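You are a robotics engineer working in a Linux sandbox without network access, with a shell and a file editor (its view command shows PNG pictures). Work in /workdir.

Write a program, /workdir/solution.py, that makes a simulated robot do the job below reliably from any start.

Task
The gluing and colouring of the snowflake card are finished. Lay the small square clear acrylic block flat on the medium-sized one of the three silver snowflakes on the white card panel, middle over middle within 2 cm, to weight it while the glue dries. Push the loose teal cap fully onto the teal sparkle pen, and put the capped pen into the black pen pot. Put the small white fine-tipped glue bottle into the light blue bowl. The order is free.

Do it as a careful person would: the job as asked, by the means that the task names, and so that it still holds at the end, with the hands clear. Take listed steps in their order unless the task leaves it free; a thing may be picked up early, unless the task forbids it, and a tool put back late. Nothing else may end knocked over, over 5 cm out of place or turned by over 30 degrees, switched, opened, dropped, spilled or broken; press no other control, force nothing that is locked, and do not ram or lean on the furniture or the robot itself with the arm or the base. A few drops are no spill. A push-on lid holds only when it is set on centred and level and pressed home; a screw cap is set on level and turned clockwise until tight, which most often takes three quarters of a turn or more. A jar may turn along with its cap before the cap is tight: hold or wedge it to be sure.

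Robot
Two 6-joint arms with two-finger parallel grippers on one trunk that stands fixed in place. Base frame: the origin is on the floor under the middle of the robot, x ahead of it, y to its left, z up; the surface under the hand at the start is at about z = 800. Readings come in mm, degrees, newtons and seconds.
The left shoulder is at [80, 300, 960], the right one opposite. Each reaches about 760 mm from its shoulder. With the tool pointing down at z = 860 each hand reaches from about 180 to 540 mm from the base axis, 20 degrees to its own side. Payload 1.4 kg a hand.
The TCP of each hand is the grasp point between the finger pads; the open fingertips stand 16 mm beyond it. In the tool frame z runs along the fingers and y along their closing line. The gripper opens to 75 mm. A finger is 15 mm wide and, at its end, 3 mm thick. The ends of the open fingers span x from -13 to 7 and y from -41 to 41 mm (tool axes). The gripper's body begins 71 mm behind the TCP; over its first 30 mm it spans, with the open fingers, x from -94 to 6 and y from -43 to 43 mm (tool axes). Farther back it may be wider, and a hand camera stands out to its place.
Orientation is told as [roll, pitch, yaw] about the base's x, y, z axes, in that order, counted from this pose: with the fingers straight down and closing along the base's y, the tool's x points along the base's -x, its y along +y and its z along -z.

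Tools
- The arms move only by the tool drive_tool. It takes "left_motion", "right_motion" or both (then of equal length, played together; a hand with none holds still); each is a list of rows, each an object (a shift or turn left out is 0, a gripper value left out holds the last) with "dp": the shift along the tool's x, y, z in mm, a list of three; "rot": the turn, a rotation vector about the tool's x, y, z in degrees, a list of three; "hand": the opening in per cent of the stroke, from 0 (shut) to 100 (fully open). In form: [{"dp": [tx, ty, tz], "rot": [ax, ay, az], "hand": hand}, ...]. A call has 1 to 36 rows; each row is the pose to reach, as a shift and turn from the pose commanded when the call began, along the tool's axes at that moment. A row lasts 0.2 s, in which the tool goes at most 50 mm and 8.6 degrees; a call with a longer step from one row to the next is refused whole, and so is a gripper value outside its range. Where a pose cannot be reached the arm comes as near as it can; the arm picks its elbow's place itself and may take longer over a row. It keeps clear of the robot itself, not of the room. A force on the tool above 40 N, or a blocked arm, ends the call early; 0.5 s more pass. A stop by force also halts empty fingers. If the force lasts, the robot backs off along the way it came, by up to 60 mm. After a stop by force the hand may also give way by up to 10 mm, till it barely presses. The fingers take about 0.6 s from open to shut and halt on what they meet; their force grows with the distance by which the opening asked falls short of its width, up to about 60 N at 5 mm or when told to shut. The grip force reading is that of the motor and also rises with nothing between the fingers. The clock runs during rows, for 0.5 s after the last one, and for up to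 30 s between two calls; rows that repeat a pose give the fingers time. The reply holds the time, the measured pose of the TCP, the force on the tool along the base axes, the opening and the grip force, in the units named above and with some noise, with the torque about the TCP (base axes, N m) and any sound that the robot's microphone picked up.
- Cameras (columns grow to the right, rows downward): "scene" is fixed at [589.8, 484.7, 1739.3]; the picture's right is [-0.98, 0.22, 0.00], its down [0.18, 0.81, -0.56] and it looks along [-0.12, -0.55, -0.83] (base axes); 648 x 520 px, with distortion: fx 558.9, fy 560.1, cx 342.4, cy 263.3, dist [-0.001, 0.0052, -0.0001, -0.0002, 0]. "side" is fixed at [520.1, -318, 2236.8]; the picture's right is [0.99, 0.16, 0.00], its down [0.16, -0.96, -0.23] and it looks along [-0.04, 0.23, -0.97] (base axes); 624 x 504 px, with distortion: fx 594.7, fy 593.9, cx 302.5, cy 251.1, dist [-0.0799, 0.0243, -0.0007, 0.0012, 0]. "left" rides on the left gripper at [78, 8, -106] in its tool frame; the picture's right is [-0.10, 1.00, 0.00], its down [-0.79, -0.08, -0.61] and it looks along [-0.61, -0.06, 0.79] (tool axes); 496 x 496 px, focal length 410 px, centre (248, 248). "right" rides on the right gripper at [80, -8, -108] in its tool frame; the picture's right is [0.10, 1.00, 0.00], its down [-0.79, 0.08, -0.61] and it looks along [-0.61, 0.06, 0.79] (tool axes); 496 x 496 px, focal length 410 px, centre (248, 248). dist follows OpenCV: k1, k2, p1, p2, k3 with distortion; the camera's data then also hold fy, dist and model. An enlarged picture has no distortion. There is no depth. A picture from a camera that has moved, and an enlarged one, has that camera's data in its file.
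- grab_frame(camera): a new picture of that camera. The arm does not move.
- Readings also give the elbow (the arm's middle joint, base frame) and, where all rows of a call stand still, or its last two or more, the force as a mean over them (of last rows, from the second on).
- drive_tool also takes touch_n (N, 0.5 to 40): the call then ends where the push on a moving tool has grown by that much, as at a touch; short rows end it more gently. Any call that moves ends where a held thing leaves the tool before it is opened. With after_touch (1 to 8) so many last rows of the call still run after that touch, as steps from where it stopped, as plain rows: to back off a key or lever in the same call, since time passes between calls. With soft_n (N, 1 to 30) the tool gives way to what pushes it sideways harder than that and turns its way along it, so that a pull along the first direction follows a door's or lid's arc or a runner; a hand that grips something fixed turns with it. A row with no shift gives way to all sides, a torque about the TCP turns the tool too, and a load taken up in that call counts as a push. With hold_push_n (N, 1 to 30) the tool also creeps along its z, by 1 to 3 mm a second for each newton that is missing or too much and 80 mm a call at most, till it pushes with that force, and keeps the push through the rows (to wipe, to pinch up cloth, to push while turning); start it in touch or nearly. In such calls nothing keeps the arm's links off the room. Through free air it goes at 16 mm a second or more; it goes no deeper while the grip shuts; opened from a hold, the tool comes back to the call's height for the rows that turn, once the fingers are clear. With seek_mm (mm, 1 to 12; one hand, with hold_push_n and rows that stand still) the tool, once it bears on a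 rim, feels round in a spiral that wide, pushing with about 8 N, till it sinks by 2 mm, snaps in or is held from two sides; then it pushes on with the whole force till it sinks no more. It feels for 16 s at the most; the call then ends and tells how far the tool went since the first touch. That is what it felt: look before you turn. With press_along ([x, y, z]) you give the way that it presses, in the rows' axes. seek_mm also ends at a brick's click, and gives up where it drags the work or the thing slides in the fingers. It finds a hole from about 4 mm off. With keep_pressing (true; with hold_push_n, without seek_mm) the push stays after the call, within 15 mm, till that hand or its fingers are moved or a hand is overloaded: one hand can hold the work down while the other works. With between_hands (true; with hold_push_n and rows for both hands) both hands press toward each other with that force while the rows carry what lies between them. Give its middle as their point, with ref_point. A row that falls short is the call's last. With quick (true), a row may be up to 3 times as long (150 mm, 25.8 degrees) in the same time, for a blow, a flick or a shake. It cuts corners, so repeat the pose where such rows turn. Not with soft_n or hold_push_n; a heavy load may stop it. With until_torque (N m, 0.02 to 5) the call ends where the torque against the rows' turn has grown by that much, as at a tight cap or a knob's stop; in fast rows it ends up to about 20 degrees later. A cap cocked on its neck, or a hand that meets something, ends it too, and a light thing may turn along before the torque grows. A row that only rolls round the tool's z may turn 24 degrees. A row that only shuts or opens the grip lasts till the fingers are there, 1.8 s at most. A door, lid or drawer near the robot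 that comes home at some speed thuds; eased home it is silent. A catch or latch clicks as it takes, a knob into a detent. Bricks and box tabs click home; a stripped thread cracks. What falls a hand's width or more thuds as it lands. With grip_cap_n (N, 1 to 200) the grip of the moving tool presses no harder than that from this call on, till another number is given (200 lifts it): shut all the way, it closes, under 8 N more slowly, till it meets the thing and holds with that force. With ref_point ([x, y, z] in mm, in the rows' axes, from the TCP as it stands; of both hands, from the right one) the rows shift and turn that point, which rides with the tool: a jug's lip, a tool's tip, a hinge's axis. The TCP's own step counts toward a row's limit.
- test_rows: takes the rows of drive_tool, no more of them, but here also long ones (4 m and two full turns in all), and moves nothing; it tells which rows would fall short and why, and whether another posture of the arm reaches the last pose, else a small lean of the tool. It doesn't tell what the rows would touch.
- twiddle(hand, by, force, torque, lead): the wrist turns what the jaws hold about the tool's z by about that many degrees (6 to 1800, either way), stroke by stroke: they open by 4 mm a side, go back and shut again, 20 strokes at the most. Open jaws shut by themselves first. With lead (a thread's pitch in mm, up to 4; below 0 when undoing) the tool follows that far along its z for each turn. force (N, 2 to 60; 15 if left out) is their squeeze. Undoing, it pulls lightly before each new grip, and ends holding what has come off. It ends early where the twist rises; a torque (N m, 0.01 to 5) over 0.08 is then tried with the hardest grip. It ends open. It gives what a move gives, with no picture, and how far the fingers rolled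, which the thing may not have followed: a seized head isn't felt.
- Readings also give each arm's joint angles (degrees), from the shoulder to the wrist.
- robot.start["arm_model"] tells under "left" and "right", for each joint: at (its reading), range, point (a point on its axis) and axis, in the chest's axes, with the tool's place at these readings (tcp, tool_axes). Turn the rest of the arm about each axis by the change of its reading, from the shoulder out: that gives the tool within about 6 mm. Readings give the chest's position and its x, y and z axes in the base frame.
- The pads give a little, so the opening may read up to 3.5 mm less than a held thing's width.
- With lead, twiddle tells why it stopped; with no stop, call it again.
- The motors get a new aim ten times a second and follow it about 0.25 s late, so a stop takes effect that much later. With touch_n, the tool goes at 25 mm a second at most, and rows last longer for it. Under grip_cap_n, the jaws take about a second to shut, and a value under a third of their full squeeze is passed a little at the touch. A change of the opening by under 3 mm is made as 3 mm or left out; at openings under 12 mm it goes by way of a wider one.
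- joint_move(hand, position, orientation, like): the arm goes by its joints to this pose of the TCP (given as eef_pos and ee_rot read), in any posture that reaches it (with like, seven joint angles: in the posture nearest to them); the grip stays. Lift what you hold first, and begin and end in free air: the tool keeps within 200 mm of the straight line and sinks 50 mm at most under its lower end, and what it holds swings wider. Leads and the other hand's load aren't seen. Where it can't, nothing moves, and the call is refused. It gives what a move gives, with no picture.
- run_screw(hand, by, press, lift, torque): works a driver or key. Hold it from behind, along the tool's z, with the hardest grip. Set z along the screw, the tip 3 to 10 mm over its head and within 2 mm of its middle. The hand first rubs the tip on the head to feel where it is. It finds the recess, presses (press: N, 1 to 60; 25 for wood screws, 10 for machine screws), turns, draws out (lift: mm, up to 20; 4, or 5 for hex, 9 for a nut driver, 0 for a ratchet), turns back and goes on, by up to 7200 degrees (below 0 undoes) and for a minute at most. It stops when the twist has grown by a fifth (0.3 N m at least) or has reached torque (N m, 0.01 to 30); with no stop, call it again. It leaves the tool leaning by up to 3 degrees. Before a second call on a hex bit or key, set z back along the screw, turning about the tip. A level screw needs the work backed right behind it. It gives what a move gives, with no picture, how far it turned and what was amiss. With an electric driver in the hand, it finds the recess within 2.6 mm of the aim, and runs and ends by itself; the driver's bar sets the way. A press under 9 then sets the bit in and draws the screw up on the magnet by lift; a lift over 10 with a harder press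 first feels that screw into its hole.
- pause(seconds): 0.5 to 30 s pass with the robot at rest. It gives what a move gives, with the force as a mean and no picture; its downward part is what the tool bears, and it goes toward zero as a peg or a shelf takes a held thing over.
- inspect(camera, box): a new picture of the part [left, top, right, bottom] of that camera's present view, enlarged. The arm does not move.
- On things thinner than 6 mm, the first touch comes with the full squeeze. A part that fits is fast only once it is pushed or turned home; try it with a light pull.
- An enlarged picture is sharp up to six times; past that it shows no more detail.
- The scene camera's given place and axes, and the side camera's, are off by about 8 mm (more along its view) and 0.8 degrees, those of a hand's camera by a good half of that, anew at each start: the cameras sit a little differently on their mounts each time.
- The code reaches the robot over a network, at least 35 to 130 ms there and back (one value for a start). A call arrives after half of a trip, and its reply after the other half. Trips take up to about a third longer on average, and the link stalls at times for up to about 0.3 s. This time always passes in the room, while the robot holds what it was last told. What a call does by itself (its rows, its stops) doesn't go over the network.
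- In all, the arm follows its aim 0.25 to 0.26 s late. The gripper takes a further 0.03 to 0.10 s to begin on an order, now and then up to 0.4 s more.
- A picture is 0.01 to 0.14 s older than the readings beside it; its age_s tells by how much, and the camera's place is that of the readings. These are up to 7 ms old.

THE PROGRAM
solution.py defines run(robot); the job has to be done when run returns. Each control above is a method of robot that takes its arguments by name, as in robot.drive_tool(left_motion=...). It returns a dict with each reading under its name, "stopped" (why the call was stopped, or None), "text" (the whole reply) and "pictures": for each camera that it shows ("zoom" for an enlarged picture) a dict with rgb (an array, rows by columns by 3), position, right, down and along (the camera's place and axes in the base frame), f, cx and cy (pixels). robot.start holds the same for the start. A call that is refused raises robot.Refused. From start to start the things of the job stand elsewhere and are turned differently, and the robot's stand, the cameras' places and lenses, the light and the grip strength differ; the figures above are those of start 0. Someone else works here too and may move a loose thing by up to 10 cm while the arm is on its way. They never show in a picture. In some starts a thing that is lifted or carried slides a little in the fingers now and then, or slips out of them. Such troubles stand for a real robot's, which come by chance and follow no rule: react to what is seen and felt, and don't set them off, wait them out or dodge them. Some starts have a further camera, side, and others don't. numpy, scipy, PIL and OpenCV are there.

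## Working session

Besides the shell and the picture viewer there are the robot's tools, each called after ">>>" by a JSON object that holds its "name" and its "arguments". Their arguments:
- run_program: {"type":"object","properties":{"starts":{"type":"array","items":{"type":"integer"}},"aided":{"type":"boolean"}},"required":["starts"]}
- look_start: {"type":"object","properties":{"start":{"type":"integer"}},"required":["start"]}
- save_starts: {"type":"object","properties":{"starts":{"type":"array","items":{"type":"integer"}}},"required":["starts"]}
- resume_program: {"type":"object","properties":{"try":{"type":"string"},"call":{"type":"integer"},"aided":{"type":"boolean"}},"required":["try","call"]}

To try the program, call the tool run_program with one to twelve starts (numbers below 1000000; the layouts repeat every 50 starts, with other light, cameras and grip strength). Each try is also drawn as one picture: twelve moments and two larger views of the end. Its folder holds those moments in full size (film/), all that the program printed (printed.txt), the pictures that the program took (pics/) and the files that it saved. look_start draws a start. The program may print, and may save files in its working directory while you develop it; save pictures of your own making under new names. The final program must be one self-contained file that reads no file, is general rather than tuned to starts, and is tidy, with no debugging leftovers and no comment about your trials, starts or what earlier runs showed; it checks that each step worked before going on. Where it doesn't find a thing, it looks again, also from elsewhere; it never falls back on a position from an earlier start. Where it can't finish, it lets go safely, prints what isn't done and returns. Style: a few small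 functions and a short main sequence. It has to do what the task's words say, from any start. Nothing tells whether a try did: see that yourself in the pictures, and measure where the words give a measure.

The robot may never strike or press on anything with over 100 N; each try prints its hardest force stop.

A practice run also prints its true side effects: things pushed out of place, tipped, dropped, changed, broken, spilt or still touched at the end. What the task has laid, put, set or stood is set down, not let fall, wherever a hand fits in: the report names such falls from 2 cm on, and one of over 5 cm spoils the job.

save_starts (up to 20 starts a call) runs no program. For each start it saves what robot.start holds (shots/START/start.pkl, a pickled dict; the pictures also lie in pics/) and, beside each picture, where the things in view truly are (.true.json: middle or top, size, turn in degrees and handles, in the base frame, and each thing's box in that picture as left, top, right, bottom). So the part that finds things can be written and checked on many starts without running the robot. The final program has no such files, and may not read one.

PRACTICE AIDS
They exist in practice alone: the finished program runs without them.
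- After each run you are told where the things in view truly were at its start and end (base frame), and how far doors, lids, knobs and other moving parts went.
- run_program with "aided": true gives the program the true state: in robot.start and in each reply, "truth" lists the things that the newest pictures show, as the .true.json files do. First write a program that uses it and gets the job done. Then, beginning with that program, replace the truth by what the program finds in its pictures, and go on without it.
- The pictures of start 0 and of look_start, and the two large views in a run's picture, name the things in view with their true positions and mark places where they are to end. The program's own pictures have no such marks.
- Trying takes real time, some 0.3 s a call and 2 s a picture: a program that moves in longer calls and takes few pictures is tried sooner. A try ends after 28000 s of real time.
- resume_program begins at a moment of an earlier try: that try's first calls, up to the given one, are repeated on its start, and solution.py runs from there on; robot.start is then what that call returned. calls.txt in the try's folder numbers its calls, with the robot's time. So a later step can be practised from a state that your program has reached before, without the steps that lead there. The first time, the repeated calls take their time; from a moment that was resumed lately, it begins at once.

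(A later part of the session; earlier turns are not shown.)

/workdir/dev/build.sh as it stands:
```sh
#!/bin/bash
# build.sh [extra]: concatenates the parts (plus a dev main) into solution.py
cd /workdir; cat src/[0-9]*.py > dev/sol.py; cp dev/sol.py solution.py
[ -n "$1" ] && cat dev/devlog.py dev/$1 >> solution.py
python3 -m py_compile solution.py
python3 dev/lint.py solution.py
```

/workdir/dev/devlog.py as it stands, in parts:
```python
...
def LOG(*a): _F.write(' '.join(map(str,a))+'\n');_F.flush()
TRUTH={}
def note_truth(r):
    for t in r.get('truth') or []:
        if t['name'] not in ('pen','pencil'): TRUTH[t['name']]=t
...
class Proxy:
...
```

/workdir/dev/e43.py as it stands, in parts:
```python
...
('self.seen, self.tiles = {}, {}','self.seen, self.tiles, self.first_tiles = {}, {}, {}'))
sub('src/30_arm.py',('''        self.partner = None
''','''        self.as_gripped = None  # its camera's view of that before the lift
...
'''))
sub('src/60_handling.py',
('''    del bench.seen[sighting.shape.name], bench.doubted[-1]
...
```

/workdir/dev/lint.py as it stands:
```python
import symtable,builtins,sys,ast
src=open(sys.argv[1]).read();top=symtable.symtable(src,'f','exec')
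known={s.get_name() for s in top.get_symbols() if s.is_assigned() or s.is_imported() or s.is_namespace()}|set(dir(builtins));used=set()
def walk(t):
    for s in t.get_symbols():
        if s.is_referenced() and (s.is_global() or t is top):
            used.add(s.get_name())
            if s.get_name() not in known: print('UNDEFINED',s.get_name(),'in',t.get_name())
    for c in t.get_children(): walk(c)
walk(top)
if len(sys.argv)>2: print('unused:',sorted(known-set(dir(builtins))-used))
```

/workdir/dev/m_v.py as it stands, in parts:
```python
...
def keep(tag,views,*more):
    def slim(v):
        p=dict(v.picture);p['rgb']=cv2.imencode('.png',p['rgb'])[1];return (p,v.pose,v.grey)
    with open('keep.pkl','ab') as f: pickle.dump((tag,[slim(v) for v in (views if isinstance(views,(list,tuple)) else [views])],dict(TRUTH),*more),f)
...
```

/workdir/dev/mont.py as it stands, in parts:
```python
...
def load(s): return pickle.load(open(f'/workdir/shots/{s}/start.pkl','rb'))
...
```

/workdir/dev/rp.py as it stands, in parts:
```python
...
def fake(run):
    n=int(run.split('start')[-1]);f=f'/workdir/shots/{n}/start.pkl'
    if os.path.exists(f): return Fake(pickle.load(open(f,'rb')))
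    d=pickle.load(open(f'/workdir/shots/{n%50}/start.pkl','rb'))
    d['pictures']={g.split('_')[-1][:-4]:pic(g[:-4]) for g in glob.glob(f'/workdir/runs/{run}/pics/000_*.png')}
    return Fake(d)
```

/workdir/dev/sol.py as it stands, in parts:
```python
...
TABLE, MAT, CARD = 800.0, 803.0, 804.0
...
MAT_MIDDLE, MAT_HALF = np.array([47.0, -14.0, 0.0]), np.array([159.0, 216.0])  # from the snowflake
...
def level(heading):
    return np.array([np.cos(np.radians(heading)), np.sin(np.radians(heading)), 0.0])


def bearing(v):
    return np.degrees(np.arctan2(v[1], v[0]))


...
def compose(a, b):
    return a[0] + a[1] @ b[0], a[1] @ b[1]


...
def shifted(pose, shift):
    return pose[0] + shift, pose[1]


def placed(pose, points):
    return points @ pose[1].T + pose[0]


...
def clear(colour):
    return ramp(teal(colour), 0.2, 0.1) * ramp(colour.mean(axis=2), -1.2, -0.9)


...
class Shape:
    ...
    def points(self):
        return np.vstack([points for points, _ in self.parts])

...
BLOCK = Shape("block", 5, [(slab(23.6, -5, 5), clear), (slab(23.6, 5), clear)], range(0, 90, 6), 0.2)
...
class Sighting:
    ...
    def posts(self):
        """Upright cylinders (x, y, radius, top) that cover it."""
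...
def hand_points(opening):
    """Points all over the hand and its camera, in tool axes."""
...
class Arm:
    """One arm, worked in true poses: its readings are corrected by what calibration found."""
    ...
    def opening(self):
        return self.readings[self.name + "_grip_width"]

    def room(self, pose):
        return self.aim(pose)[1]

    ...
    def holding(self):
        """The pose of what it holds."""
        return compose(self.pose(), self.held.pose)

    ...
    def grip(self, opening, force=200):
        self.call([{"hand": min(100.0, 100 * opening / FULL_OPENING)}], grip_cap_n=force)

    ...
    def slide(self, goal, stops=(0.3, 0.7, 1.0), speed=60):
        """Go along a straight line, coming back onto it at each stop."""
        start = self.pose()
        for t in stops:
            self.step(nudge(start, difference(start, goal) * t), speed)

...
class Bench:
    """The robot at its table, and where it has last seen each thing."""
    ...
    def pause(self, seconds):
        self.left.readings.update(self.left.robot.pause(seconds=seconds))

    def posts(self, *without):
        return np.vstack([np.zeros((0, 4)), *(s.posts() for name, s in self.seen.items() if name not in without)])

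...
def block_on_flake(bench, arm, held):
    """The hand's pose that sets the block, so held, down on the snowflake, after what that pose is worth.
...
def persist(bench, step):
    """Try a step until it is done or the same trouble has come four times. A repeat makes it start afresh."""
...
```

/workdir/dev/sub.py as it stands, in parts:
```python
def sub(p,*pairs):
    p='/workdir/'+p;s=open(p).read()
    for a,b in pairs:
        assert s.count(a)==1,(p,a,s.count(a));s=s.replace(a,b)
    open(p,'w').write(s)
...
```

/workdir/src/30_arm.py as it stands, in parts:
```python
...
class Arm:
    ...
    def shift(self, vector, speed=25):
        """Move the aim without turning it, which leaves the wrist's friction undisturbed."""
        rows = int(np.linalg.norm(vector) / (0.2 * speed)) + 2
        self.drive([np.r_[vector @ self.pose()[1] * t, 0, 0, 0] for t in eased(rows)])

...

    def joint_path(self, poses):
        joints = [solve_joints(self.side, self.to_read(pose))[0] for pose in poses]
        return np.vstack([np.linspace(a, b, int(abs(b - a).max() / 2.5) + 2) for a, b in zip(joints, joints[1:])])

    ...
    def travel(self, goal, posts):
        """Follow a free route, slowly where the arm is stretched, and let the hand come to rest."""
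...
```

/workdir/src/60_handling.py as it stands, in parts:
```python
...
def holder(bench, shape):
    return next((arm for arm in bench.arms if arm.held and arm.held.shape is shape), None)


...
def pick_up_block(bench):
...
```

```bash
cd /workdir; cat dev/m_r.py; echo; tail -8 dev/m_tmp.py; echo; cat dev/m_blk.py; cat dev/rp.py; python3 - <<'E'
import json,glob
t=json.load(open(sorted(glob.glob('/workdir/shots/24/pics/*scene*.true.json'))[0]))
for x in (t if isinstance(t,list) else t['things']):
    if any(k in x['name'] for k in ('silver snow','card panel','grid','small acr')): print(x)
E
ls runs | grep -E "^05[2-6]"
```

```text
def tweak(bench):
    G=globals();cb=G['check_block'];n=[0]
    def check(b,laid):
        cb(b,laid);n[0]+=1
        if n[0]==1 and b.flake[0]>700: raise Trouble('induced')
    G['check_block']=check

    LOG('CHECK slid',r,round(float(sc),2),b and (arm.pose()[1].T@(np.array(b['centre'])-arm.holding()[0]),b['tilt']));return r

def tweak(bench):
    G=globals();cb=G['check_block'];n=[0]
    def check(b,laid):
        cb(b,laid);n[0]+=1
        if n[0]==1 and b.flake[0]>700: raise Trouble('induced')
    G['check_block']=check

def block_log(bench):
    G=globals();rb=bench.left.robot
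    def tr(tag,arm):
        TRUTH.clear();note_truth(rb.grab_frame(camera='scene'));b,f=TRUTH.get('small acrylic block'),TRUTH.get('medium silver snowflake')
        h=level(bearing(arm.pose()[1][:,2]));A=np.array([h,np.cross(Z,h),Z]);low=placed(arm.holding(),BLOCK.points())[:,2].min() if arm.held else 0
        LOG('  BLK',tag,'est',A@((arm.holding()[0] if arm.held else arm.pose()[0])-bench.flake),'low',round(low-CARD,1),'true',b and (A@(np.array(b['centre'])-bench.flake),b['tilt'],b['foot_top_z'][0]-CARD),'flake',f and (A@(np.array(f['centre'])-bench.flake),f['tilt']),
            'F',A@arm.readings[arm.name+'_force'],'q',solve_joints(arm.side,arm.read_pose())[0].round(),'pitch',round(np.degrees(np.arcsin(-arm.pose()[1][2,2])),1))
    st=Arm.step
    def step(s,goal,speed=60):
        st(s,goal,speed)
        if s.held and s.held.shape is BLOCK and np.linalg.norm(s.holding()[0]-bench.flake)<60: tr(f'step{speed}',s)
    Arm.step=step
    lg=G['let_go']
    def let_go(arm,*a,**k):
        blk=arm.held.shape is BLOCK
        if blk:
            p=block_on_flake(bench,arm,arm.held.pose)[1];c=compose(p,arm.held.pose)
            LOG('  BLK plan',arm.name,'short',round(np.linalg.norm((c[0]-bench.flake)[:2]),1),'z',round(c[0][2]-809,1),'tilt',round(np.degrees(np.arccos(c[1][2,2])),1),'pitch',round(np.degrees(np.arcsin(-p[1][2,2])),1),'room',round(arm.room(p),1),'shift',arm.errors[21:])
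        lg(arm,*a,**k)
        if blk: tr('after',arm)
    G['let_go']=let_go
import json,os,numpy as np
from PIL import Image
def pic(path):
    d=json.load(open(path+'.json'));d['rgb']=np.array(Image.open(path+'.png').convert('RGB'));return d
import glob,pickle
class Fake:
    def __init__(s,start): s.start=start
def fake(run):
    n=int(run.split('start')[-1]);f=f'/workdir/shots/{n}/start.pkl'
    if os.path.exists(f): return Fake(pickle.load(open(f,'rb')))
    d=pickle.load(open(f'/workdir/shots/{n%50}/start.pkl','rb'))
    d['pictures']={g.split('_')[-1][:-4]:pic(g[:-4]) for g in glob.glob(f'/workdir/runs/{run}/pics/000_*.png')}
    return Fake(d)
{'name': 'small acrylic block', 'centre': [506.0, -18.0, 805.0], 'size': [48.0, 48.0, 10.0], 'yaw': -15.0, 'tilt': 0, 'foot_top_z': [800.0, 810.0], 'box': [278, 319, 299, 336]}
{'name': 'medium silver snowflake', 'centre': [727.0, 3.0, 804.0], 'size': [50.0, 50.0, 0.0], 'yaw': -88.0, 'tilt': 0, 'foot_top_z': [804.0, 804.0], 'box': [190, 347, 211, 363]}
052_start129
053_start129
054_start129
055_start129
056_start129
```

```bash
cd /workdir; cat > dev/m_w.py <<'E'
import sys,glob;sys.path.insert(0,'/workdir/dev')
RUN='066_start174'
def run(robot):
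    try:
        import rp
        st=pickle.load(open(f"/workdir/runs/{RUN}/state.pkl","rb"))
        bench=Bench(Proxy(robot,rp.fake(RUN).start));bench.left.readings.update(robot.pause(seconds=0.5))
        for a,e,g in zip(bench.arms,st['errors'],st['grey']): a.errors,a.grey=e,g
        for c,(e,g) in zip(bench.cameras,st['cams']): c.error,c.grey=e,g
        bench.flake=st['flake'];bench.mat=bench.flake+MAT_MIDDLE
        f=open(f'/workdir/runs/{RUN}/keep.pkl','rb')
        while True:
            k=pickle.load(f)
            if k[0]=='blockhold': break
        arm=bench.left;arm.held=Sighting(BLOCK,k[-1])
        def tr(tag):
            TRUTH.clear();note_truth(robot.grab_frame(camera='scene'));note_truth(robot.grab_frame(camera='left'));b,f=TRUTH.get('small acrylic block'),TRUTH.get('medium silver snowflake')
            low=placed(arm.holding(),BLOCK.points())[:,2].min() if arm.held else 0
            LOG(tag,'est',A@((arm.holding()[0] if arm.held else arm.pose()[0])-bench.flake),'low',round(low-CARD,1),'hand low',round(placed(arm.pose(),hand_points(48))[:,2].min()-CARD,1),'true',b and (A@(np.array(b['centre'])-bench.flake),b['tilt'],b['foot_top_z'][0]-CARD),'flake',f and (A@(np.array(f['centre'])-bench.flake),f['tilt']),'F',A@arm.readings[arm.name+'_force'],'open',arm.opening())
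        pose=block_on_flake(bench,arm,arm.held.pose)[1];h=level(bearing(pose[1][:,2]));A=np.array([h,np.cross(Z,h),Z])
        back=35*Z-20*h;c=compose(pose,arm.held.pose)
        LOG('plan',A@(c[0]-bench.flake),'tilt',np.degrees(np.arccos(c[1][2,2])),'room',arm.room(pose))
        tr('start');sp=Arm.step
        def step(s,g,speed=60): sp(s,g,speed);tr('step')
        Arm.step=step
        arm.slide(shifted(pose, 8 * Z), (0.6, 1), speed=40)
        arm.slide(pose, (0.6, 1), speed=30)
        arm.grip(arm.opening()+16);arm.held=None;tr('opened');bench.pause(1);tr('opened')
        arm.slide(shifted(arm.pose(), back), (0.3, 1));bench.pause(4);tr('end')
    except Exception: LOG(traceback.format_exc())
E
dev/build.sh m_w.py
```

```text
(no output)
```

>>> {"name": "resume_program", "arguments": {"try": "066_start174", "call": 270, "aided": true}}

```text
start 174: the program ran to its end; ended at 389 s after 30 calls; force stops 0; side effects: none; picture: runs/067_start174/film.png
truly, at the start (base frame, mm): small acrylic block middle [506.0, -18.0, 805.0], turned -15.0 degrees; medium silver snowflake middle [727.0, 3.0, 804.0], turned -88.0 degrees; teal sparkle pen middle [495.0, 99.0, 806.0], turned -90.0 degrees; pen pot middle [434.0, 319.0, 849.0], turned 38.0 degrees; fine-tip glue bottle middle [575.0, -120.0, 812.0], turned -90.0 degrees; blue sorting bowl middle [435.0, -293.0, 821.0], turned -178.0 degrees; pen middle [408.0, 330.0, 875.0], turned -26.0 degrees; marker pen middle [420.0, 310.0, 871.0], turned 145.0 degrees; pencil middle [429.0, 351.0, 889.0], turned -81.0 degrees; pencil middle [439.0, 288.0, 889.0], turned 100.0 degrees; pen middle [457.0, 336.0, 875.0], turned -140.0 degrees; pen middle [461.0, 310.0, 875.0], turned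 158.0 degrees; silver sparkle pen middle [664.0, -368.0, 806.0], turned 95.0 degrees; glue nozzle middle [615.0, -120.0, 812.0], turned -90.0 degrees; silver pen cap middle [669.0, -424.0, 806.0], turned 95.0 degrees; teal pen cap middle [560.0, 130.0, 820.0], turned -90.0 degrees
truly, at the end (base frame, mm): small acrylic block middle [722.0, 2.0, 809.0], turned -24.0 degrees; medium silver snowflake middle [727.0, 2.0, 804.0], turned -88.0 degrees; teal sparkle pen middle [438.0, 321.0, 873.0], turned 23.0 degrees; pen pot middle [434.0, 319.0, 849.0], turned 38.0 degrees; fine-tip glue bottle middle [438.0, -293.0, 828.0], turned -60.0 degrees; blue sorting bowl middle [435.0, -293.0, 821.0], turned -178.0 degrees; small silver snowflake middle [769.0, 33.0, 804.0], turned -67.0 degrees; white card panel middle [768.0, -5.0, 804.0], turned -129.0 degrees; grid paper pad middle [774.0, -11.0, 802.0], turned -90.0 degrees; large silver snowflake middle [784.0, -34.0, 804.0], turned -33.0 degrees; large acrylic block middle [655.0, 275.0, 806.0], turned -82.0 degrees; cream note card middle [755.0, 275.0, 800.0], turned -87.0 degrees; practice card middle [906.0, -143.0, 816.0], turned -100.0 degrees; aqua snowflake middle [882.0, -178.0, 817.0], turned -77.0 degrees; scratched cutting plate middle [901.0, -157.0, 814.0], turned -96.0 degrees; frosted base plate middle [902.0, -162.0, 807.0], turned -97.0 degrees
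```

```bash
cd /workdir; cat runs/067*/log.txt; cat runs/05[2-6]_start129/log.txt | cut -c1-220 | head -70
```

```text
plan [-3. -0. 13.] tilt 6.001122734409588 room 3.1264366106437365
start est [-23.    0.5  45.9] low 38.4 hand low 37.9 true (array([-25.1,  -2.8,  46. ]), 6, 38.0) flake (array([-2.2, -0.2,  0. ]), 0) F [-1.9 -0.5  1.4] open 47.0
step est [-12.2   0.2  28.6] low 21.2 hand low 21.6 true (array([-14.4,  -2.4,  29. ]), 5, 21.0) flake (array([-2.2, -0.2,  0. ]), 0) F [-10.8  -0.3   0.3] open 47.0
step est [-2.5  1.2 12.6] low 5.3 hand low 5.9 true (array([-6.3, -3.2, 10. ]), 5, 2.0) flake (array([-2.2, -0.2,  0. ]), 0) F [ 7.6  0.4 -2.3] open 47.0
step est [-4.1  0.5  8.3] low 1.1 hand low 1.9 true (array([-6.3, -3.2,  7. ]), 5, 0.0) flake (array([-1.8, -1.1,  0. ]), 1) F [ 6.7 -0.7 -2.1] open 47.0
step est [-3.9  0.   8.9] low 1.5 hand low 1.5 true (array([-6.7, -2.2,  7. ]), 5, 0.0) flake (array([-1.8, -1.1,  0. ]), 0) F [10.4 -0.2 -1.9] open 47.0
opened est [-33.6  -0.1  17.3] low -804.0 hand low 2.0 true (array([-6.3, -3.2,  5. ]), 0, 0.0) flake (array([-1.8, -1.1,  0. ]), 0) F [-1.8 -0.6 -0.8] open 63.0
opened est [-33.5  -0.1  17.6] low -804.0 hand low 2.3 true (array([-6.3, -3.2,  5. ]), 0, 0.0) flake (array([-1.8, -1.1,  0. ]), 0) F [-1.  -0.4 -0.9] open 63.0
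step est [-39.3   0.7  29.3] low -804.0 hand low 13.3 true (array([-6.3, -3.2,  5. ]), 0, 0.0) flake (array([-1.8, -1.1,  0. ]), 0) F [11.7 -0.2 -2.6] open 63.0
step est [-53.3   0.6  52.5] low -804.0 hand low 36.5 true (array([-6.3, -3.2,  5. ]), 0, 0.0) flake (array([-1.8, -1.1,  0. ]), 0) F [10.3 -0.7 -1.5] open 63.0
end est [-53.1  -0.   52.7] low -804.0 hand low 36.7 true (array([-6.3, -3.2,  5. ]), 0, 0.0) flake (array([-1.8, -1.1,  0. ]), 0) F [ 7.   0.  -0.5] open 63.0
{'time': 410.7, 'left_eef_pos': [699.5, 13.5, 823.8], 'left_ee_rot': [-3.8, -54.2, -21.0], 'left_force': [4.6, -2.7, 0.8], 'left_ft_torque': [0.05, 0.03, -0.02], 'left_grip_width': 47.0, 'left_joint angles': [23.7, 79.5,
{'time': 412.1, 'left_eef_pos': [699.2, 13.1, 823.7], 'left_ee_rot': [-3.8, -54.2, -21.1], 'left_force': [0.0, -0.8, 0.6], 'left_ft_torque': [0.01, 0.01, 0.02], 'left_grip_width': 62.9, 'left_joint angles': [23.7, 79.5, 
{'time': 408.8, 'left_eef_pos': [699.8, 14.5, 832.9], 'left_ee_rot': [-3.6, -54.3, -21.2], 'left_force': [-9.7, 3.3, 1.3]}
before {'small acr': ([724.0, 1.0, 822.0], 6, [814.0, 830.0]), 'medium si': ([727.0, 3.0, 804.0], 0, [804.0, 804.0]), 'white car': ([768.0, -5.0, 804.0], 0, [803.0, 804.0])}
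open {'small acr': ([724.0, 2.0, 809.0], 0, [804.0, 814.0]), 'medium si': ([727.0, 3.0, 804.0], 0, [804.0, 804.0]), 'white car': ([768.0, -5.0, 804.0], 0, [803.0, 804.0])}
later {'small acr': ([724.0, 2.0, 809.0], 0, [804.0, 814.0]), 'white car': ([768.0, -5.0, 804.0], 0, [803.0, 804.0])}
{'time': 409.7, 'left_eef_pos': [699.6, 13.6, 832.3], 'left_ee_rot': [-3.8, -54.2, -21.0], 'left_force': [4.8, -2.8, 0.6]}
before {'small acr': ([724.0, 1.0, 821.0], 6, [813.0, 828.0]), 'medium si': ([727.0, 3.0, 804.0], 0, [804.0, 804.0]), 'white car': ([768.0, -5.0, 804.0], 0, [803.0, 804.0])}
open {'small acr': ([724.0, 1.0, 809.0], 0, [804.0, 814.0]), 'medium si': ([727.0, 3.0, 804.0], 0, [804.0, 804.0]), 'white car': ([768.0, -5.0, 804.0], 0, [803.0, 804.0])}
later {'small acr': ([724.0, 1.0, 809.0], 0, [804.0, 814.0]), 'medium si': ([727.0, 3.0, 804.0], 0, [804.0, 804.0]), 'white car': ([768.0, -5.0, 804.0], 0, [803.0, 804.0])}
{'time': 410.7, 'left_eef_pos': [699.5, 13.5, 823.8], 'left_ee_rot': [-3.8, -54.2, -21.0], 'left_force': [4.6, -2.7, 0.8]}
before {'small acr': ([724.0, 1.0, 812.0], 6, [805.0, 820.0]), 'medium si': ([728.0, 2.0, 806.0], 4, [803.0, 808.0]), 'white car': ([769.0, -5.0, 804.0], 0, [803.0, 805.0])}
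open {'small acr': ([722.0, 2.0, 811.0], 4, [805.0, 818.0]), 'medium si': ([727.0, 2.0, 806.0], 4, [803.0, 808.0]), 'white car': ([769.0, -5.0, 804.0], 0, [803.0, 805.0])}
later {'small acr': ([709.0, 9.0, 811.0], 2, [805.0, 817.0]), 'medium si': ([724.0, 4.0, 806.0], 5, [803.0, 809.0]), 'white car': ([765.0, -3.0, 804.0], 0, [803.0, 805.0])}
```

```bash
cd /workdir; python3 - <<'E'
import sys;sys.path.insert(0,'/workdir/dev')
from sub import sub
sub('src/30_arm.py',
('''    def joint_path(self, poses):''','''    def sink(self, goal):
        """Come down to a pose in short steps, as a stretched arm would overshoot it in a long one."""
        for _ in range(15):
            miss = goal[0] - self.pose()[0]
            if miss[2] > -1.5:
                break
            self.shift(np.clip(miss * [0.3, 0.3, 0.7], -3, 3))

    def joint_path(self, poses):'''))
sub('src/60_handling.py',
('''    arm.slide(shifted(pose, 8 * Z), (0.6, 1), speed=40)
    arm.slide(pose, (0.6, 1), speed=30)
''','''    arm.slide(shifted(pose, 25 * Z), (0.5, 0.85, 1), speed=30)
    arm.sink(pose)
'''))
E
cp dev/m_g.py dev/m_x.py; cat >> dev/m_x.py <<'E'

def _run(robot):
    bench=Bench(robot);persist(bench,get_ready)
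    def cycles(bench):
        arm=holder(bench,BLOCK) or pick_up_block(bench);home=arm.pose()
        pose=block_on_flake(bench,arm,arm.held.pose)[1];h=level(bearing(pose[1][:,2]));A=np.array([h,np.cross(Z,h),Z]);back=35*Z-20*h
        LOG('PRINT plan',arm.name,A@(compose(pose,arm.held.pose)[0]-bench.flake),'room',round(arm.room(pose),1),round(arm.room(shifted(pose,25*Z)),1))
        for k in range(3):
            arm.travel(shifted(pose,back),bench.posts());trail=[];dr=arm.drive
            def drive(*a,**k): dr(*a,**k);trail.append('%.0f/%.0f'%tuple((A@(arm.pose()[0]-pose[0]))[::2]))
            arm.drive=drive
            try:
                arm.slide(shifted(pose, 25 * Z), (0.5, 0.85, 1), speed=30);arm.sink(pose)
            finally: del arm.drive
            TRUTH.clear();note_truth(arm.robot.grab_frame(camera='scene'));note_truth(arm.robot.grab_frame(camera=arm.name));b=TRUTH.get('small acrylic block')
            bench.pause(1.5)
            LOG('PRINT',*trail,'later',A@(arm.pose()[0]-pose[0]),'true low',b and (b['foot_top_z'][0]-CARD,b['tilt'],A@(np.array(b['centre'])-bench.flake)))
            arm.slide(shifted(pose,back),(0.3,1));arm.travel(home,bench.posts())
    persist(bench,cycles);persist(bench,lay_block_on_flake)
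E
dev/build.sh m_x.py
```

```text
UNDEFINED tweak in run
```

>>> {"name": "run_program", "arguments": {"starts": [174,129,136,111,175,178,133,173], "aided": true}}

```text
start 174: the program ran to its end; ended at 291 s after 182 calls; force stops 0; side effects: none; picture: runs/068_start174/film.png
truly, at the start (base frame, mm): small acrylic block middle [506.0, -18.0, 805.0], turned -15.0 degrees; medium silver snowflake middle [727.0, 3.0, 804.0], turned -88.0 degrees; teal sparkle pen middle [495.0, 99.0, 806.0], turned -90.0 degrees; pen pot middle [434.0, 319.0, 849.0], turned 38.0 degrees; fine-tip glue bottle middle [575.0, -120.0, 812.0], turned -90.0 degrees; blue sorting bowl middle [435.0, -293.0, 821.0], turned -178.0 degrees; pen middle [408.0, 330.0, 875.0], turned -26.0 degrees; marker pen middle [420.0, 310.0, 871.0], turned 145.0 degrees; pencil middle [429.0, 351.0, 889.0], turned -81.0 degrees; pencil middle [439.0, 288.0, 889.0], turned 100.0 degrees; pen middle [457.0, 336.0, 875.0], turned -140.0 degrees; pen middle [461.0, 310.0, 875.0], turned 158.0 degrees; silver sparkle pen middle [664.0, -368.0, 806.0], turned 95.0 degrees; glue nozzle middle [615.0, -120.0, 812.0], turned -90.0 degrees; silver pen cap middle [669.0, -424.0, 806.0], turned 95.0 degrees; teal pen cap middle [560.0, 130.0, 820.0], turned -90.0 degrees
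truly, at the end (base frame, mm): small acrylic block middle [721.0, 0.0, 809.0], turned -66.0 degrees; medium silver snowflake middle [727.0, 2.0, 804.0], turned -88.0 degrees; teal sparkle pen middle [495.0, 99.0, 806.0], turned -90.0 degrees; pen pot middle [434.0, 319.0, 849.0], turned 38.0 degrees; fine-tip glue bottle middle [575.0, -120.0, 812.0], turned -90.0 degrees; blue sorting bowl middle [435.0, -293.0, 821.0], turned -178.0 degrees; pencil middle [429.0, 351.0, 889.0], turned -81.0 degrees; pen middle [408.0, 330.0, 875.0], turned -26.0 degrees; pencil middle [439.0, 288.0, 889.0], turned 100.0 degrees; marker pen middle [420.0, 310.0, 871.0], turned 145.0 degrees; pen middle [457.0, 336.0, 875.0], turned -140.0 degrees; pen middle [461.0, 310.0, 875.0], turned 158.0 degrees; teal pen cap middle [560.0, 130.0, 820.0], turned -90.0 degrees

start 129: the program ran to its end; ended at 306 s after 179 calls; force stops 0; side effects: none; picture: runs/068_start129/film.png
truly, at the start (base frame, mm): small acrylic block middle [521.0, -43.0, 805.0], turned -5.0 degrees; medium silver snowflake middle [727.0, 3.0, 804.0], turned -88.0 degrees; teal sparkle pen middle [495.0, 99.0, 806.0], turned -90.0 degrees; pen pot middle [446.0, 286.0, 849.0], turned 162.0 degrees; fine-tip glue bottle middle [575.0, -120.0, 812.0], turned -90.0 degrees; blue sorting bowl middle [443.0, -253.0, 821.0], turned -157.0 degrees; pen middle [420.0, 296.0, 875.0], turned -16.0 degrees; pencil middle [422.0, 265.0, 889.0], turned 43.0 degrees; pen middle [439.0, 314.0, 875.0], turned -78.0 degrees; pen middle [451.0, 258.0, 875.0], turned 98.0 degrees; marker pen middle [461.0, 279.0, 871.0], turned -92.0 degrees; pencil middle [470.0, 308.0, 889.0], turned -136.0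 degrees; silver sparkle pen middle [664.0, -368.0, 806.0], turned 95.0 degrees; glue nozzle middle [615.0, -120.0, 812.0], turned -90.0 degrees; silver pen cap middle [669.0, -424.0, 806.0], turned 95.0 degrees; teal pen cap middle [560.0, 130.0, 820.0], turned -90.0 degrees
truly, at the end (base frame, mm): small acrylic block middle [724.0, 2.0, 809.0], turned -24.0 degrees; medium silver snowflake middle [727.0, 3.0, 804.0], turned -88.0 degrees; teal sparkle pen middle [495.0, 99.0, 806.0], turned -90.0 degrees; pen pot middle [446.0, 286.0, 849.0], turned 162.0 degrees; fine-tip glue bottle middle [575.0, -120.0, 812.0], turned -90.0 degrees; blue sorting bowl middle [443.0, -253.0, 821.0], turned -157.0 degrees; pencil middle [422.0, 265.0, 889.0], turned 43.0 degrees; pen middle [420.0, 296.0, 875.0], turned -16.0 degrees; pen middle [439.0, 314.0, 875.0], turned -78.0 degrees; pencil middle [470.0, 308.0, 889.0], turned -136.0 degrees; pen middle [451.0, 258.0, 875.0], turned 98.0 degrees; marker pen middle [461.0, 279.0, 871.0], turned -92.0 degrees; teal pen cap middle [560.0, 130.0, 820.0], turned -90.0 degrees

start 136: the program ran to its end; ended at 300 s after 200 calls; force stops 0; side effects: none; picture: runs/068_start136/film.png
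truly, at the start (base frame, mm): small acrylic block middle [511.0, -67.0, 805.0], turned -3.0 degrees; medium silver snowflake middle [727.0, 3.0, 804.0], turned -88.0 degrees; teal sparkle pen middle [495.0, 99.0, 806.0], turned -90.0 degrees; pen pot middle [459.0, 303.0, 849.0], turned 176.0 degrees; fine-tip glue bottle middle [575.0, -120.0, 812.0], turned -90.0 degrees; blue sorting bowl middle [413.0, -255.0, 821.0], turned 165.0 degrees; pen middle [431.0, 306.0, 875.0], turned -2.0 degrees; pencil middle [441.0, 276.0, 889.0], turned 57.0 degrees; pen middle [445.0, 328.0, 875.0], turned -64.0 degrees; pen middle [471.0, 277.0, 875.0], turned 112.0 degrees; marker pen middle [475.0, 300.0, 871.0], turned -77.0 degrees; pencil middle [476.0, 330.0, 889.0], turned -122.0 degrees; silver sparkle pen middle [664.0, -368.0, 806.0], turned 95.0 degrees; glue nozzle middle [615.0, -120.0, 812.0], turned -90.0 degrees; silver pen cap middle [669.0, -424.0, 806.0], turned 95.0 degrees; teal pen cap middle [560.0, 130.0, 820.0], turned -90.0 degrees
truly, at the end (base frame, mm): small acrylic block middle [722.0, 3.0, 809.0], turned -24.0 degrees; medium silver snowflake middle [727.0, 3.0, 804.0], turned -88.0 degrees; teal sparkle pen middle [495.0, 99.0, 806.0], turned -90.0 degrees; pen pot middle [459.0, 303.0, 849.0], turned 176.0 degrees; fine-tip glue bottle middle [575.0, -120.0, 812.0], turned -90.0 degrees; blue sorting bowl middle [413.0, -255.0, 821.0], turned 165.0 degrees; pen middle [431.0, 306.0, 875.0], turned -2.0 degrees; pencil middle [441.0, 276.0, 889.0], turned 57.0 degrees; pen middle [445.0, 328.0, 875.0], turned -64.0 degrees; pencil middle [476.0, 330.0, 889.0], turned -122.0 degrees; pen middle [471.0, 277.0, 875.0], turned 112.0 degrees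; marker pen middle [475.0, 300.0, 871.0], turned -77.0 degrees; teal pen cap middle [560.0, 130.0, 820.0], turned -90.0 degrees

start 111: the program ran to its end; ended at 615 s after 440 calls; force stops 0; side effects: none; picture: runs/068_start111/film.png
truly, at the start (base frame, mm): small acrylic block middle [492.0, 82.0, 805.0], turned -117.0 degrees; medium silver snowflake middle [727.0, 103.0, 804.0], turned -88.0 degrees; teal sparkle pen middle [495.0, 199.0, 806.0], turned -90.0 degrees; pen pot middle [424.0, 323.0, 849.0], turned -99.0 degrees; fine-tip glue bottle middle [575.0, -20.0, 812.0], turned -90.0 degrees; blue sorting bowl middle [455.0, -242.0, 821.0], turned 102.0 degrees; pencil middle [449.0, 303.0, 889.0], turned 142.0 degrees; pen middle [451.0, 332.0, 875.0], turned -163.0 degrees; pen middle [419.0, 295.0, 875.0], turned 83.0 degrees; marker pen middle [429.0, 339.0, 871.0], turned 7.0 degrees; pen middle [398.0, 312.0, 875.0], turned 21.0 degrees; pencil middle [399.0, 343.0, 889.0], turned -37.0 degrees; teal pen cap middle [560.0, 230.0, 820.0], turned -90.0 degrees; large acrylic block middle [655.0, 375.0, 806.0], turned -82.0 degrees; white background card middle [670.0, 500.0, 800.0], turned -94.0 degrees; silver sparkle pen middle [664.0, -268.0, 806.0], turned 95.0 degrees
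truly, at the end (base frame, mm): small acrylic block middle [723.0, 103.0, 809.0], turned -106.0 degrees; medium silver snowflake middle [727.0, 102.0, 804.0], turned -88.0 degrees; teal sparkle pen middle [390.0, 216.0, 806.0], turned 171.0 degrees; pen pot middle [424.0, 323.0, 849.0], turned -99.0 degrees; fine-tip glue bottle middle [575.0, -20.0, 812.0], turned -90.0 degrees; blue sorting bowl middle [455.0, -242.0, 821.0], turned 102.0 degrees; pencil middle [399.0, 343.0, 889.0], turned -37.0 degrees; pen middle [398.0, 312.0, 875.0], turned 21.0 degrees; pen middle [419.0, 295.0, 875.0], turned 83.0 degrees; pencil middle [449.0, 303.0, 889.0], turned 142.0 degrees; marker pen middle [429.0, 339.0, 871.0], turned 7.0 degrees; pen middle [451.0, 332.0, 875.0], turned -163.0 degrees; teal pen cap middle [576.0, 231.0, 806.0], turned -87.0 degrees

start 175: the program ran to its end; ended at 476 s after 289 calls; force stops 0; side effects: none; picture: runs/068_start175/film.png
truly, at the start (base frame, mm): small acrylic block middle [558.0, -5.0, 805.0], turned 165.0 degrees; medium silver snowflake middle [727.0, 53.0, 804.0], turned -88.0 degrees; teal sparkle pen middle [495.0, 149.0, 806.0], turned -90.0 degrees; pen pot middle [545.0, 379.0, 849.0], turned 73.0 degrees; fine-tip glue bottle middle [575.0, -70.0, 812.0], turned -90.0 degrees; blue sorting bowl middle [483.0, -210.0, 821.0], turned 47.0 degrees; pen middle [517.0, 373.0, 875.0], turned 9.0 degrees; marker pen middle [538.0, 364.0, 871.0], turned 180.0 degrees; pencil middle [523.0, 402.0, 889.0], turned -46.0 degrees; pencil middle [567.0, 356.0, 889.0], turned 135.0 degrees; pen middle [554.0, 406.0, 875.0], turned -105.0 degrees; pen middle [573.0, 387.0, 875.0], turned -167.0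 degrees; teal pen cap middle [560.0, 180.0, 820.0], turned -90.0 degrees; large acrylic block middle [655.0, 325.0, 806.0], turned -82.0 degrees; silver sparkle pen middle [664.0, -318.0, 806.0], turned 95.0 degrees; silver pen cap middle [669.0, -374.0, 806.0], turned 95.0 degrees
truly, at the end (base frame, mm): small acrylic block middle [719.0, 56.0, 809.0], turned 159.0 degrees; medium silver snowflake middle [727.0, 53.0, 804.0], turned -88.0 degrees; teal sparkle pen middle [495.0, 149.0, 806.0], turned -90.0 degrees; pen pot middle [545.0, 379.0, 849.0], turned 73.0 degrees; fine-tip glue bottle middle [575.0, -70.0, 812.0], turned -90.0 degrees; blue sorting bowl middle [483.0, -210.0, 821.0], turned 47.0 degrees; pencil middle [523.0, 402.0, 889.0], turned -46.0 degrees; pen middle [517.0, 373.0, 875.0], turned 9.0 degrees; marker pen middle [538.0, 364.0, 871.0], turned 180.0 degrees; pencil middle [567.0, 356.0, 889.0], turned 135.0 degrees; pen middle [554.0, 406.0, 875.0], turned -105.0 degrees; pen middle [573.0, 387.0, 875.0], turned -167.0 degrees; teal pen cap middle [560.0, 180.0, 820.0], turned -90.0 degrees

start 178: the program ran to its end; ended at 318 s after 195 calls; force stops 0; side effects: none; picture: runs/068_start178/film.png
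truly, at the start (base frame, mm): small acrylic block middle [544.0, 129.0, 805.0], turned -174.0 degrees; medium silver snowflake middle [727.0, 103.0, 804.0], turned -88.0 degrees; teal sparkle pen middle [495.0, 199.0, 806.0], turned -90.0 degrees; pen pot middle [442.0, 415.0, 849.0], turned 162.0 degrees; fine-tip glue bottle middle [575.0, -20.0, 812.0], turned -90.0 degrees; blue sorting bowl middle [485.0, -275.0, 821.0], turned 14.0 degrees; pencil middle [418.0, 393.0, 889.0], turned 43.0 degrees; pen middle [447.0, 387.0, 875.0], turned 98.0 degrees; marker pen middle [457.0, 408.0, 871.0], turned -92.0 degrees; pen middle [416.0, 425.0, 875.0], turned -16.0 degrees; pen middle [435.0, 443.0, 875.0], turned -78.0 degrees; pencil middle [465.0, 437.0, 889.0], turned -136.0 degrees; teal pen cap middle [560.0, 230.0, 820.0], turned -90.0 degrees; silver sparkle pen middle [664.0, -268.0, 806.0], turned 95.0 degrees; large acrylic block middle [655.0, 375.0, 806.0], turned -82.0 degrees; silver pen cap middle [669.0, -324.0, 806.0], turned 95.0 degrees
truly, at the end (base frame, mm): small acrylic block middle [724.0, 101.0, 809.0], turned 164.0 degrees; medium silver snowflake middle [727.0, 102.0, 804.0], turned -88.0 degrees; teal sparkle pen middle [495.0, 199.0, 806.0], turned -90.0 degrees; pen pot middle [442.0, 415.0, 849.0], turned 162.0 degrees; fine-tip glue bottle middle [575.0, -20.0, 812.0], turned -90.0 degrees; blue sorting bowl middle [485.0, -275.0, 821.0], turned 14.0 degrees; pencil middle [418.0, 393.0, 889.0], turned 43.0 degrees; pen middle [416.0, 425.0, 875.0], turned -16.0 degrees; pen middle [447.0, 387.0, 875.0], turned 98.0 degrees; pen middle [435.0, 443.0, 875.0], turned -78.0 degrees; pencil middle [465.0, 437.0, 889.0], turned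 -136.0 degrees; marker pen middle [457.0, 408.0, 871.0], turned -92.0 degrees; teal pen cap middle [560.0, 230.0, 820.0], turned -90.0 degrees

start 133: the program ran to its end; ended at 277 s after 174 calls; force stops 0; side effects: none; picture: runs/068_start133/film.png
truly, at the start (base frame, mm): small acrylic block middle [584.0, -53.0, 805.0], turned -15.0 degrees; medium silver snowflake middle [727.0, 3.0, 804.0], turned -88.0 degrees; teal sparkle pen middle [495.0, 99.0, 806.0], turned -90.0 degrees; pen pot middle [520.0, 251.0, 849.0], turned 130.0 degrees; fine-tip glue bottle middle [575.0, -120.0, 812.0], turned -90.0 degrees; blue sorting bowl middle [541.0, -339.0, 821.0], turned 139.0 degrees; pencil middle [489.0, 245.0, 889.0], turned 11.0 degrees; pen middle [502.0, 273.0, 875.0], turned -48.0 degrees; pen middle [510.0, 225.0, 875.0], turned 66.0 degrees; pen middle [528.0, 278.0, 875.0], turned -110.0 degrees; marker pen middle [529.0, 237.0, 871.0], turned -123.0 degrees; pencil middle [551.0, 257.0, 889.0], turned -168.0 degrees; silver sparkle pen middle [664.0, -368.0, 806.0], turned 95.0 degrees; glue nozzle middle [615.0, -120.0, 812.0], turned -90.0 degrees; teal pen cap middle [560.0, 130.0, 820.0], turned -90.0 degrees; silver pen cap middle [669.0, -424.0, 806.0], turned 95.0 degrees
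truly, at the end (base frame, mm): small acrylic block middle [724.0, 7.0, 809.0], turned -24.0 degrees; medium silver snowflake middle [729.0, 2.0, 804.0], turned -88.0 degrees; teal sparkle pen middle [495.0, 99.0, 806.0], turned -90.0 degrees; pen pot middle [520.0, 251.0, 849.0], turned 130.0 degrees; fine-tip glue bottle middle [575.0, -120.0, 812.0], turned -90.0 degrees; blue sorting bowl middle [541.0, -339.0, 821.0], turned 139.0 degrees; pencil middle [489.0, 245.0, 889.0], turned 11.0 degrees; pen middle [502.0, 273.0, 875.0], turned -48.0 degrees; pen middle [510.0, 225.0, 875.0], turned 66.0 degrees; pen middle [528.0, 278.0, 875.0], turned -110.0 degrees; pencil middle [551.0, 257.0, 889.0], turned -168.0 degrees; marker pen middle [529.0, 237.0, 871.0], turned -123.0 degrees; teal pen cap middle [560.0, 130.0, 820.0], turned -90.0 degrees

start 173: the program ran to its end; ended at 418 s after 265 calls; force stops 0; side effects: none; picture: runs/068_start173/film.png
truly, at the start (base frame, mm): small acrylic block middle [496.0, 95.0, 805.0], turned 100.0 degrees; medium silver snowflake middle [677.0, 53.0, 804.0], turned -88.0 degrees; teal sparkle pen middle [445.0, 149.0, 806.0], turned -90.0 degrees; pen pot middle [477.0, 382.0, 849.0], turned 26.0 degrees; fine-tip glue bottle middle [525.0, -70.0, 812.0], turned -90.0 degrees; blue sorting bowl middle [377.0, -157.0, 821.0], turned -167.0 degrees; marker pen middle [461.0, 377.0, 871.0], turned 132.0 degrees; pencil middle [475.0, 350.0, 889.0], turned 88.0 degrees; pen middle [454.0, 399.0, 875.0], turned -38.0 degrees; pen middle [501.0, 367.0, 875.0], turned 146.0 degrees; pencil middle [479.0, 414.0, 889.0], turned -93.0 degrees; pen middle [503.0, 393.0, 875.0], turned -152.0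 degrees; silver sparkle pen middle [614.0, -318.0, 806.0], turned 95.0 degrees; teal pen cap middle [510.0, 180.0, 820.0], turned -90.0 degrees; silver pen cap middle [619.0, -374.0, 806.0], turned 95.0 degrees; gold sparkle pen middle [651.0, -322.0, 806.0], turned 98.0 degrees
truly, at the end (base frame, mm): small acrylic block middle [678.0, 50.0, 809.0], turned 67.0 degrees; medium silver snowflake middle [677.0, 53.0, 804.0], turned -88.0 degrees; teal sparkle pen middle [445.0, 149.0, 806.0], turned -90.0 degrees; pen pot middle [477.0, 382.0, 849.0], turned 26.0 degrees; fine-tip glue bottle middle [525.0, -70.0, 812.0], turned -90.0 degrees; blue sorting bowl middle [377.0, -157.0, 821.0], turned -167.0 degrees; pencil middle [475.0, 350.0, 889.0], turned 88.0 degrees; pen middle [454.0, 399.0, 875.0], turned -38.0 degrees; marker pen middle [461.0, 377.0, 871.0], turned 132.0 degrees; pencil middle [479.0, 414.0, 889.0], turned -93.0 degrees; pen middle [501.0, 367.0, 875.0], turned 146.0 degrees; pen middle [503.0, 393.0, 875.0], turned -152.0 degrees; teal pen cap middle [510.0, 180.0, 820.0], turned -90.0 degrees; large acrylic block middle [605.0, 325.0, 806.0], turned -82.0 degrees; silver sparkle pen middle [614.0, -318.0, 806.0], turned 95.0 degrees; silver pen cap middle [619.0, -374.0, 806.0], turned 95.0 degrees
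```

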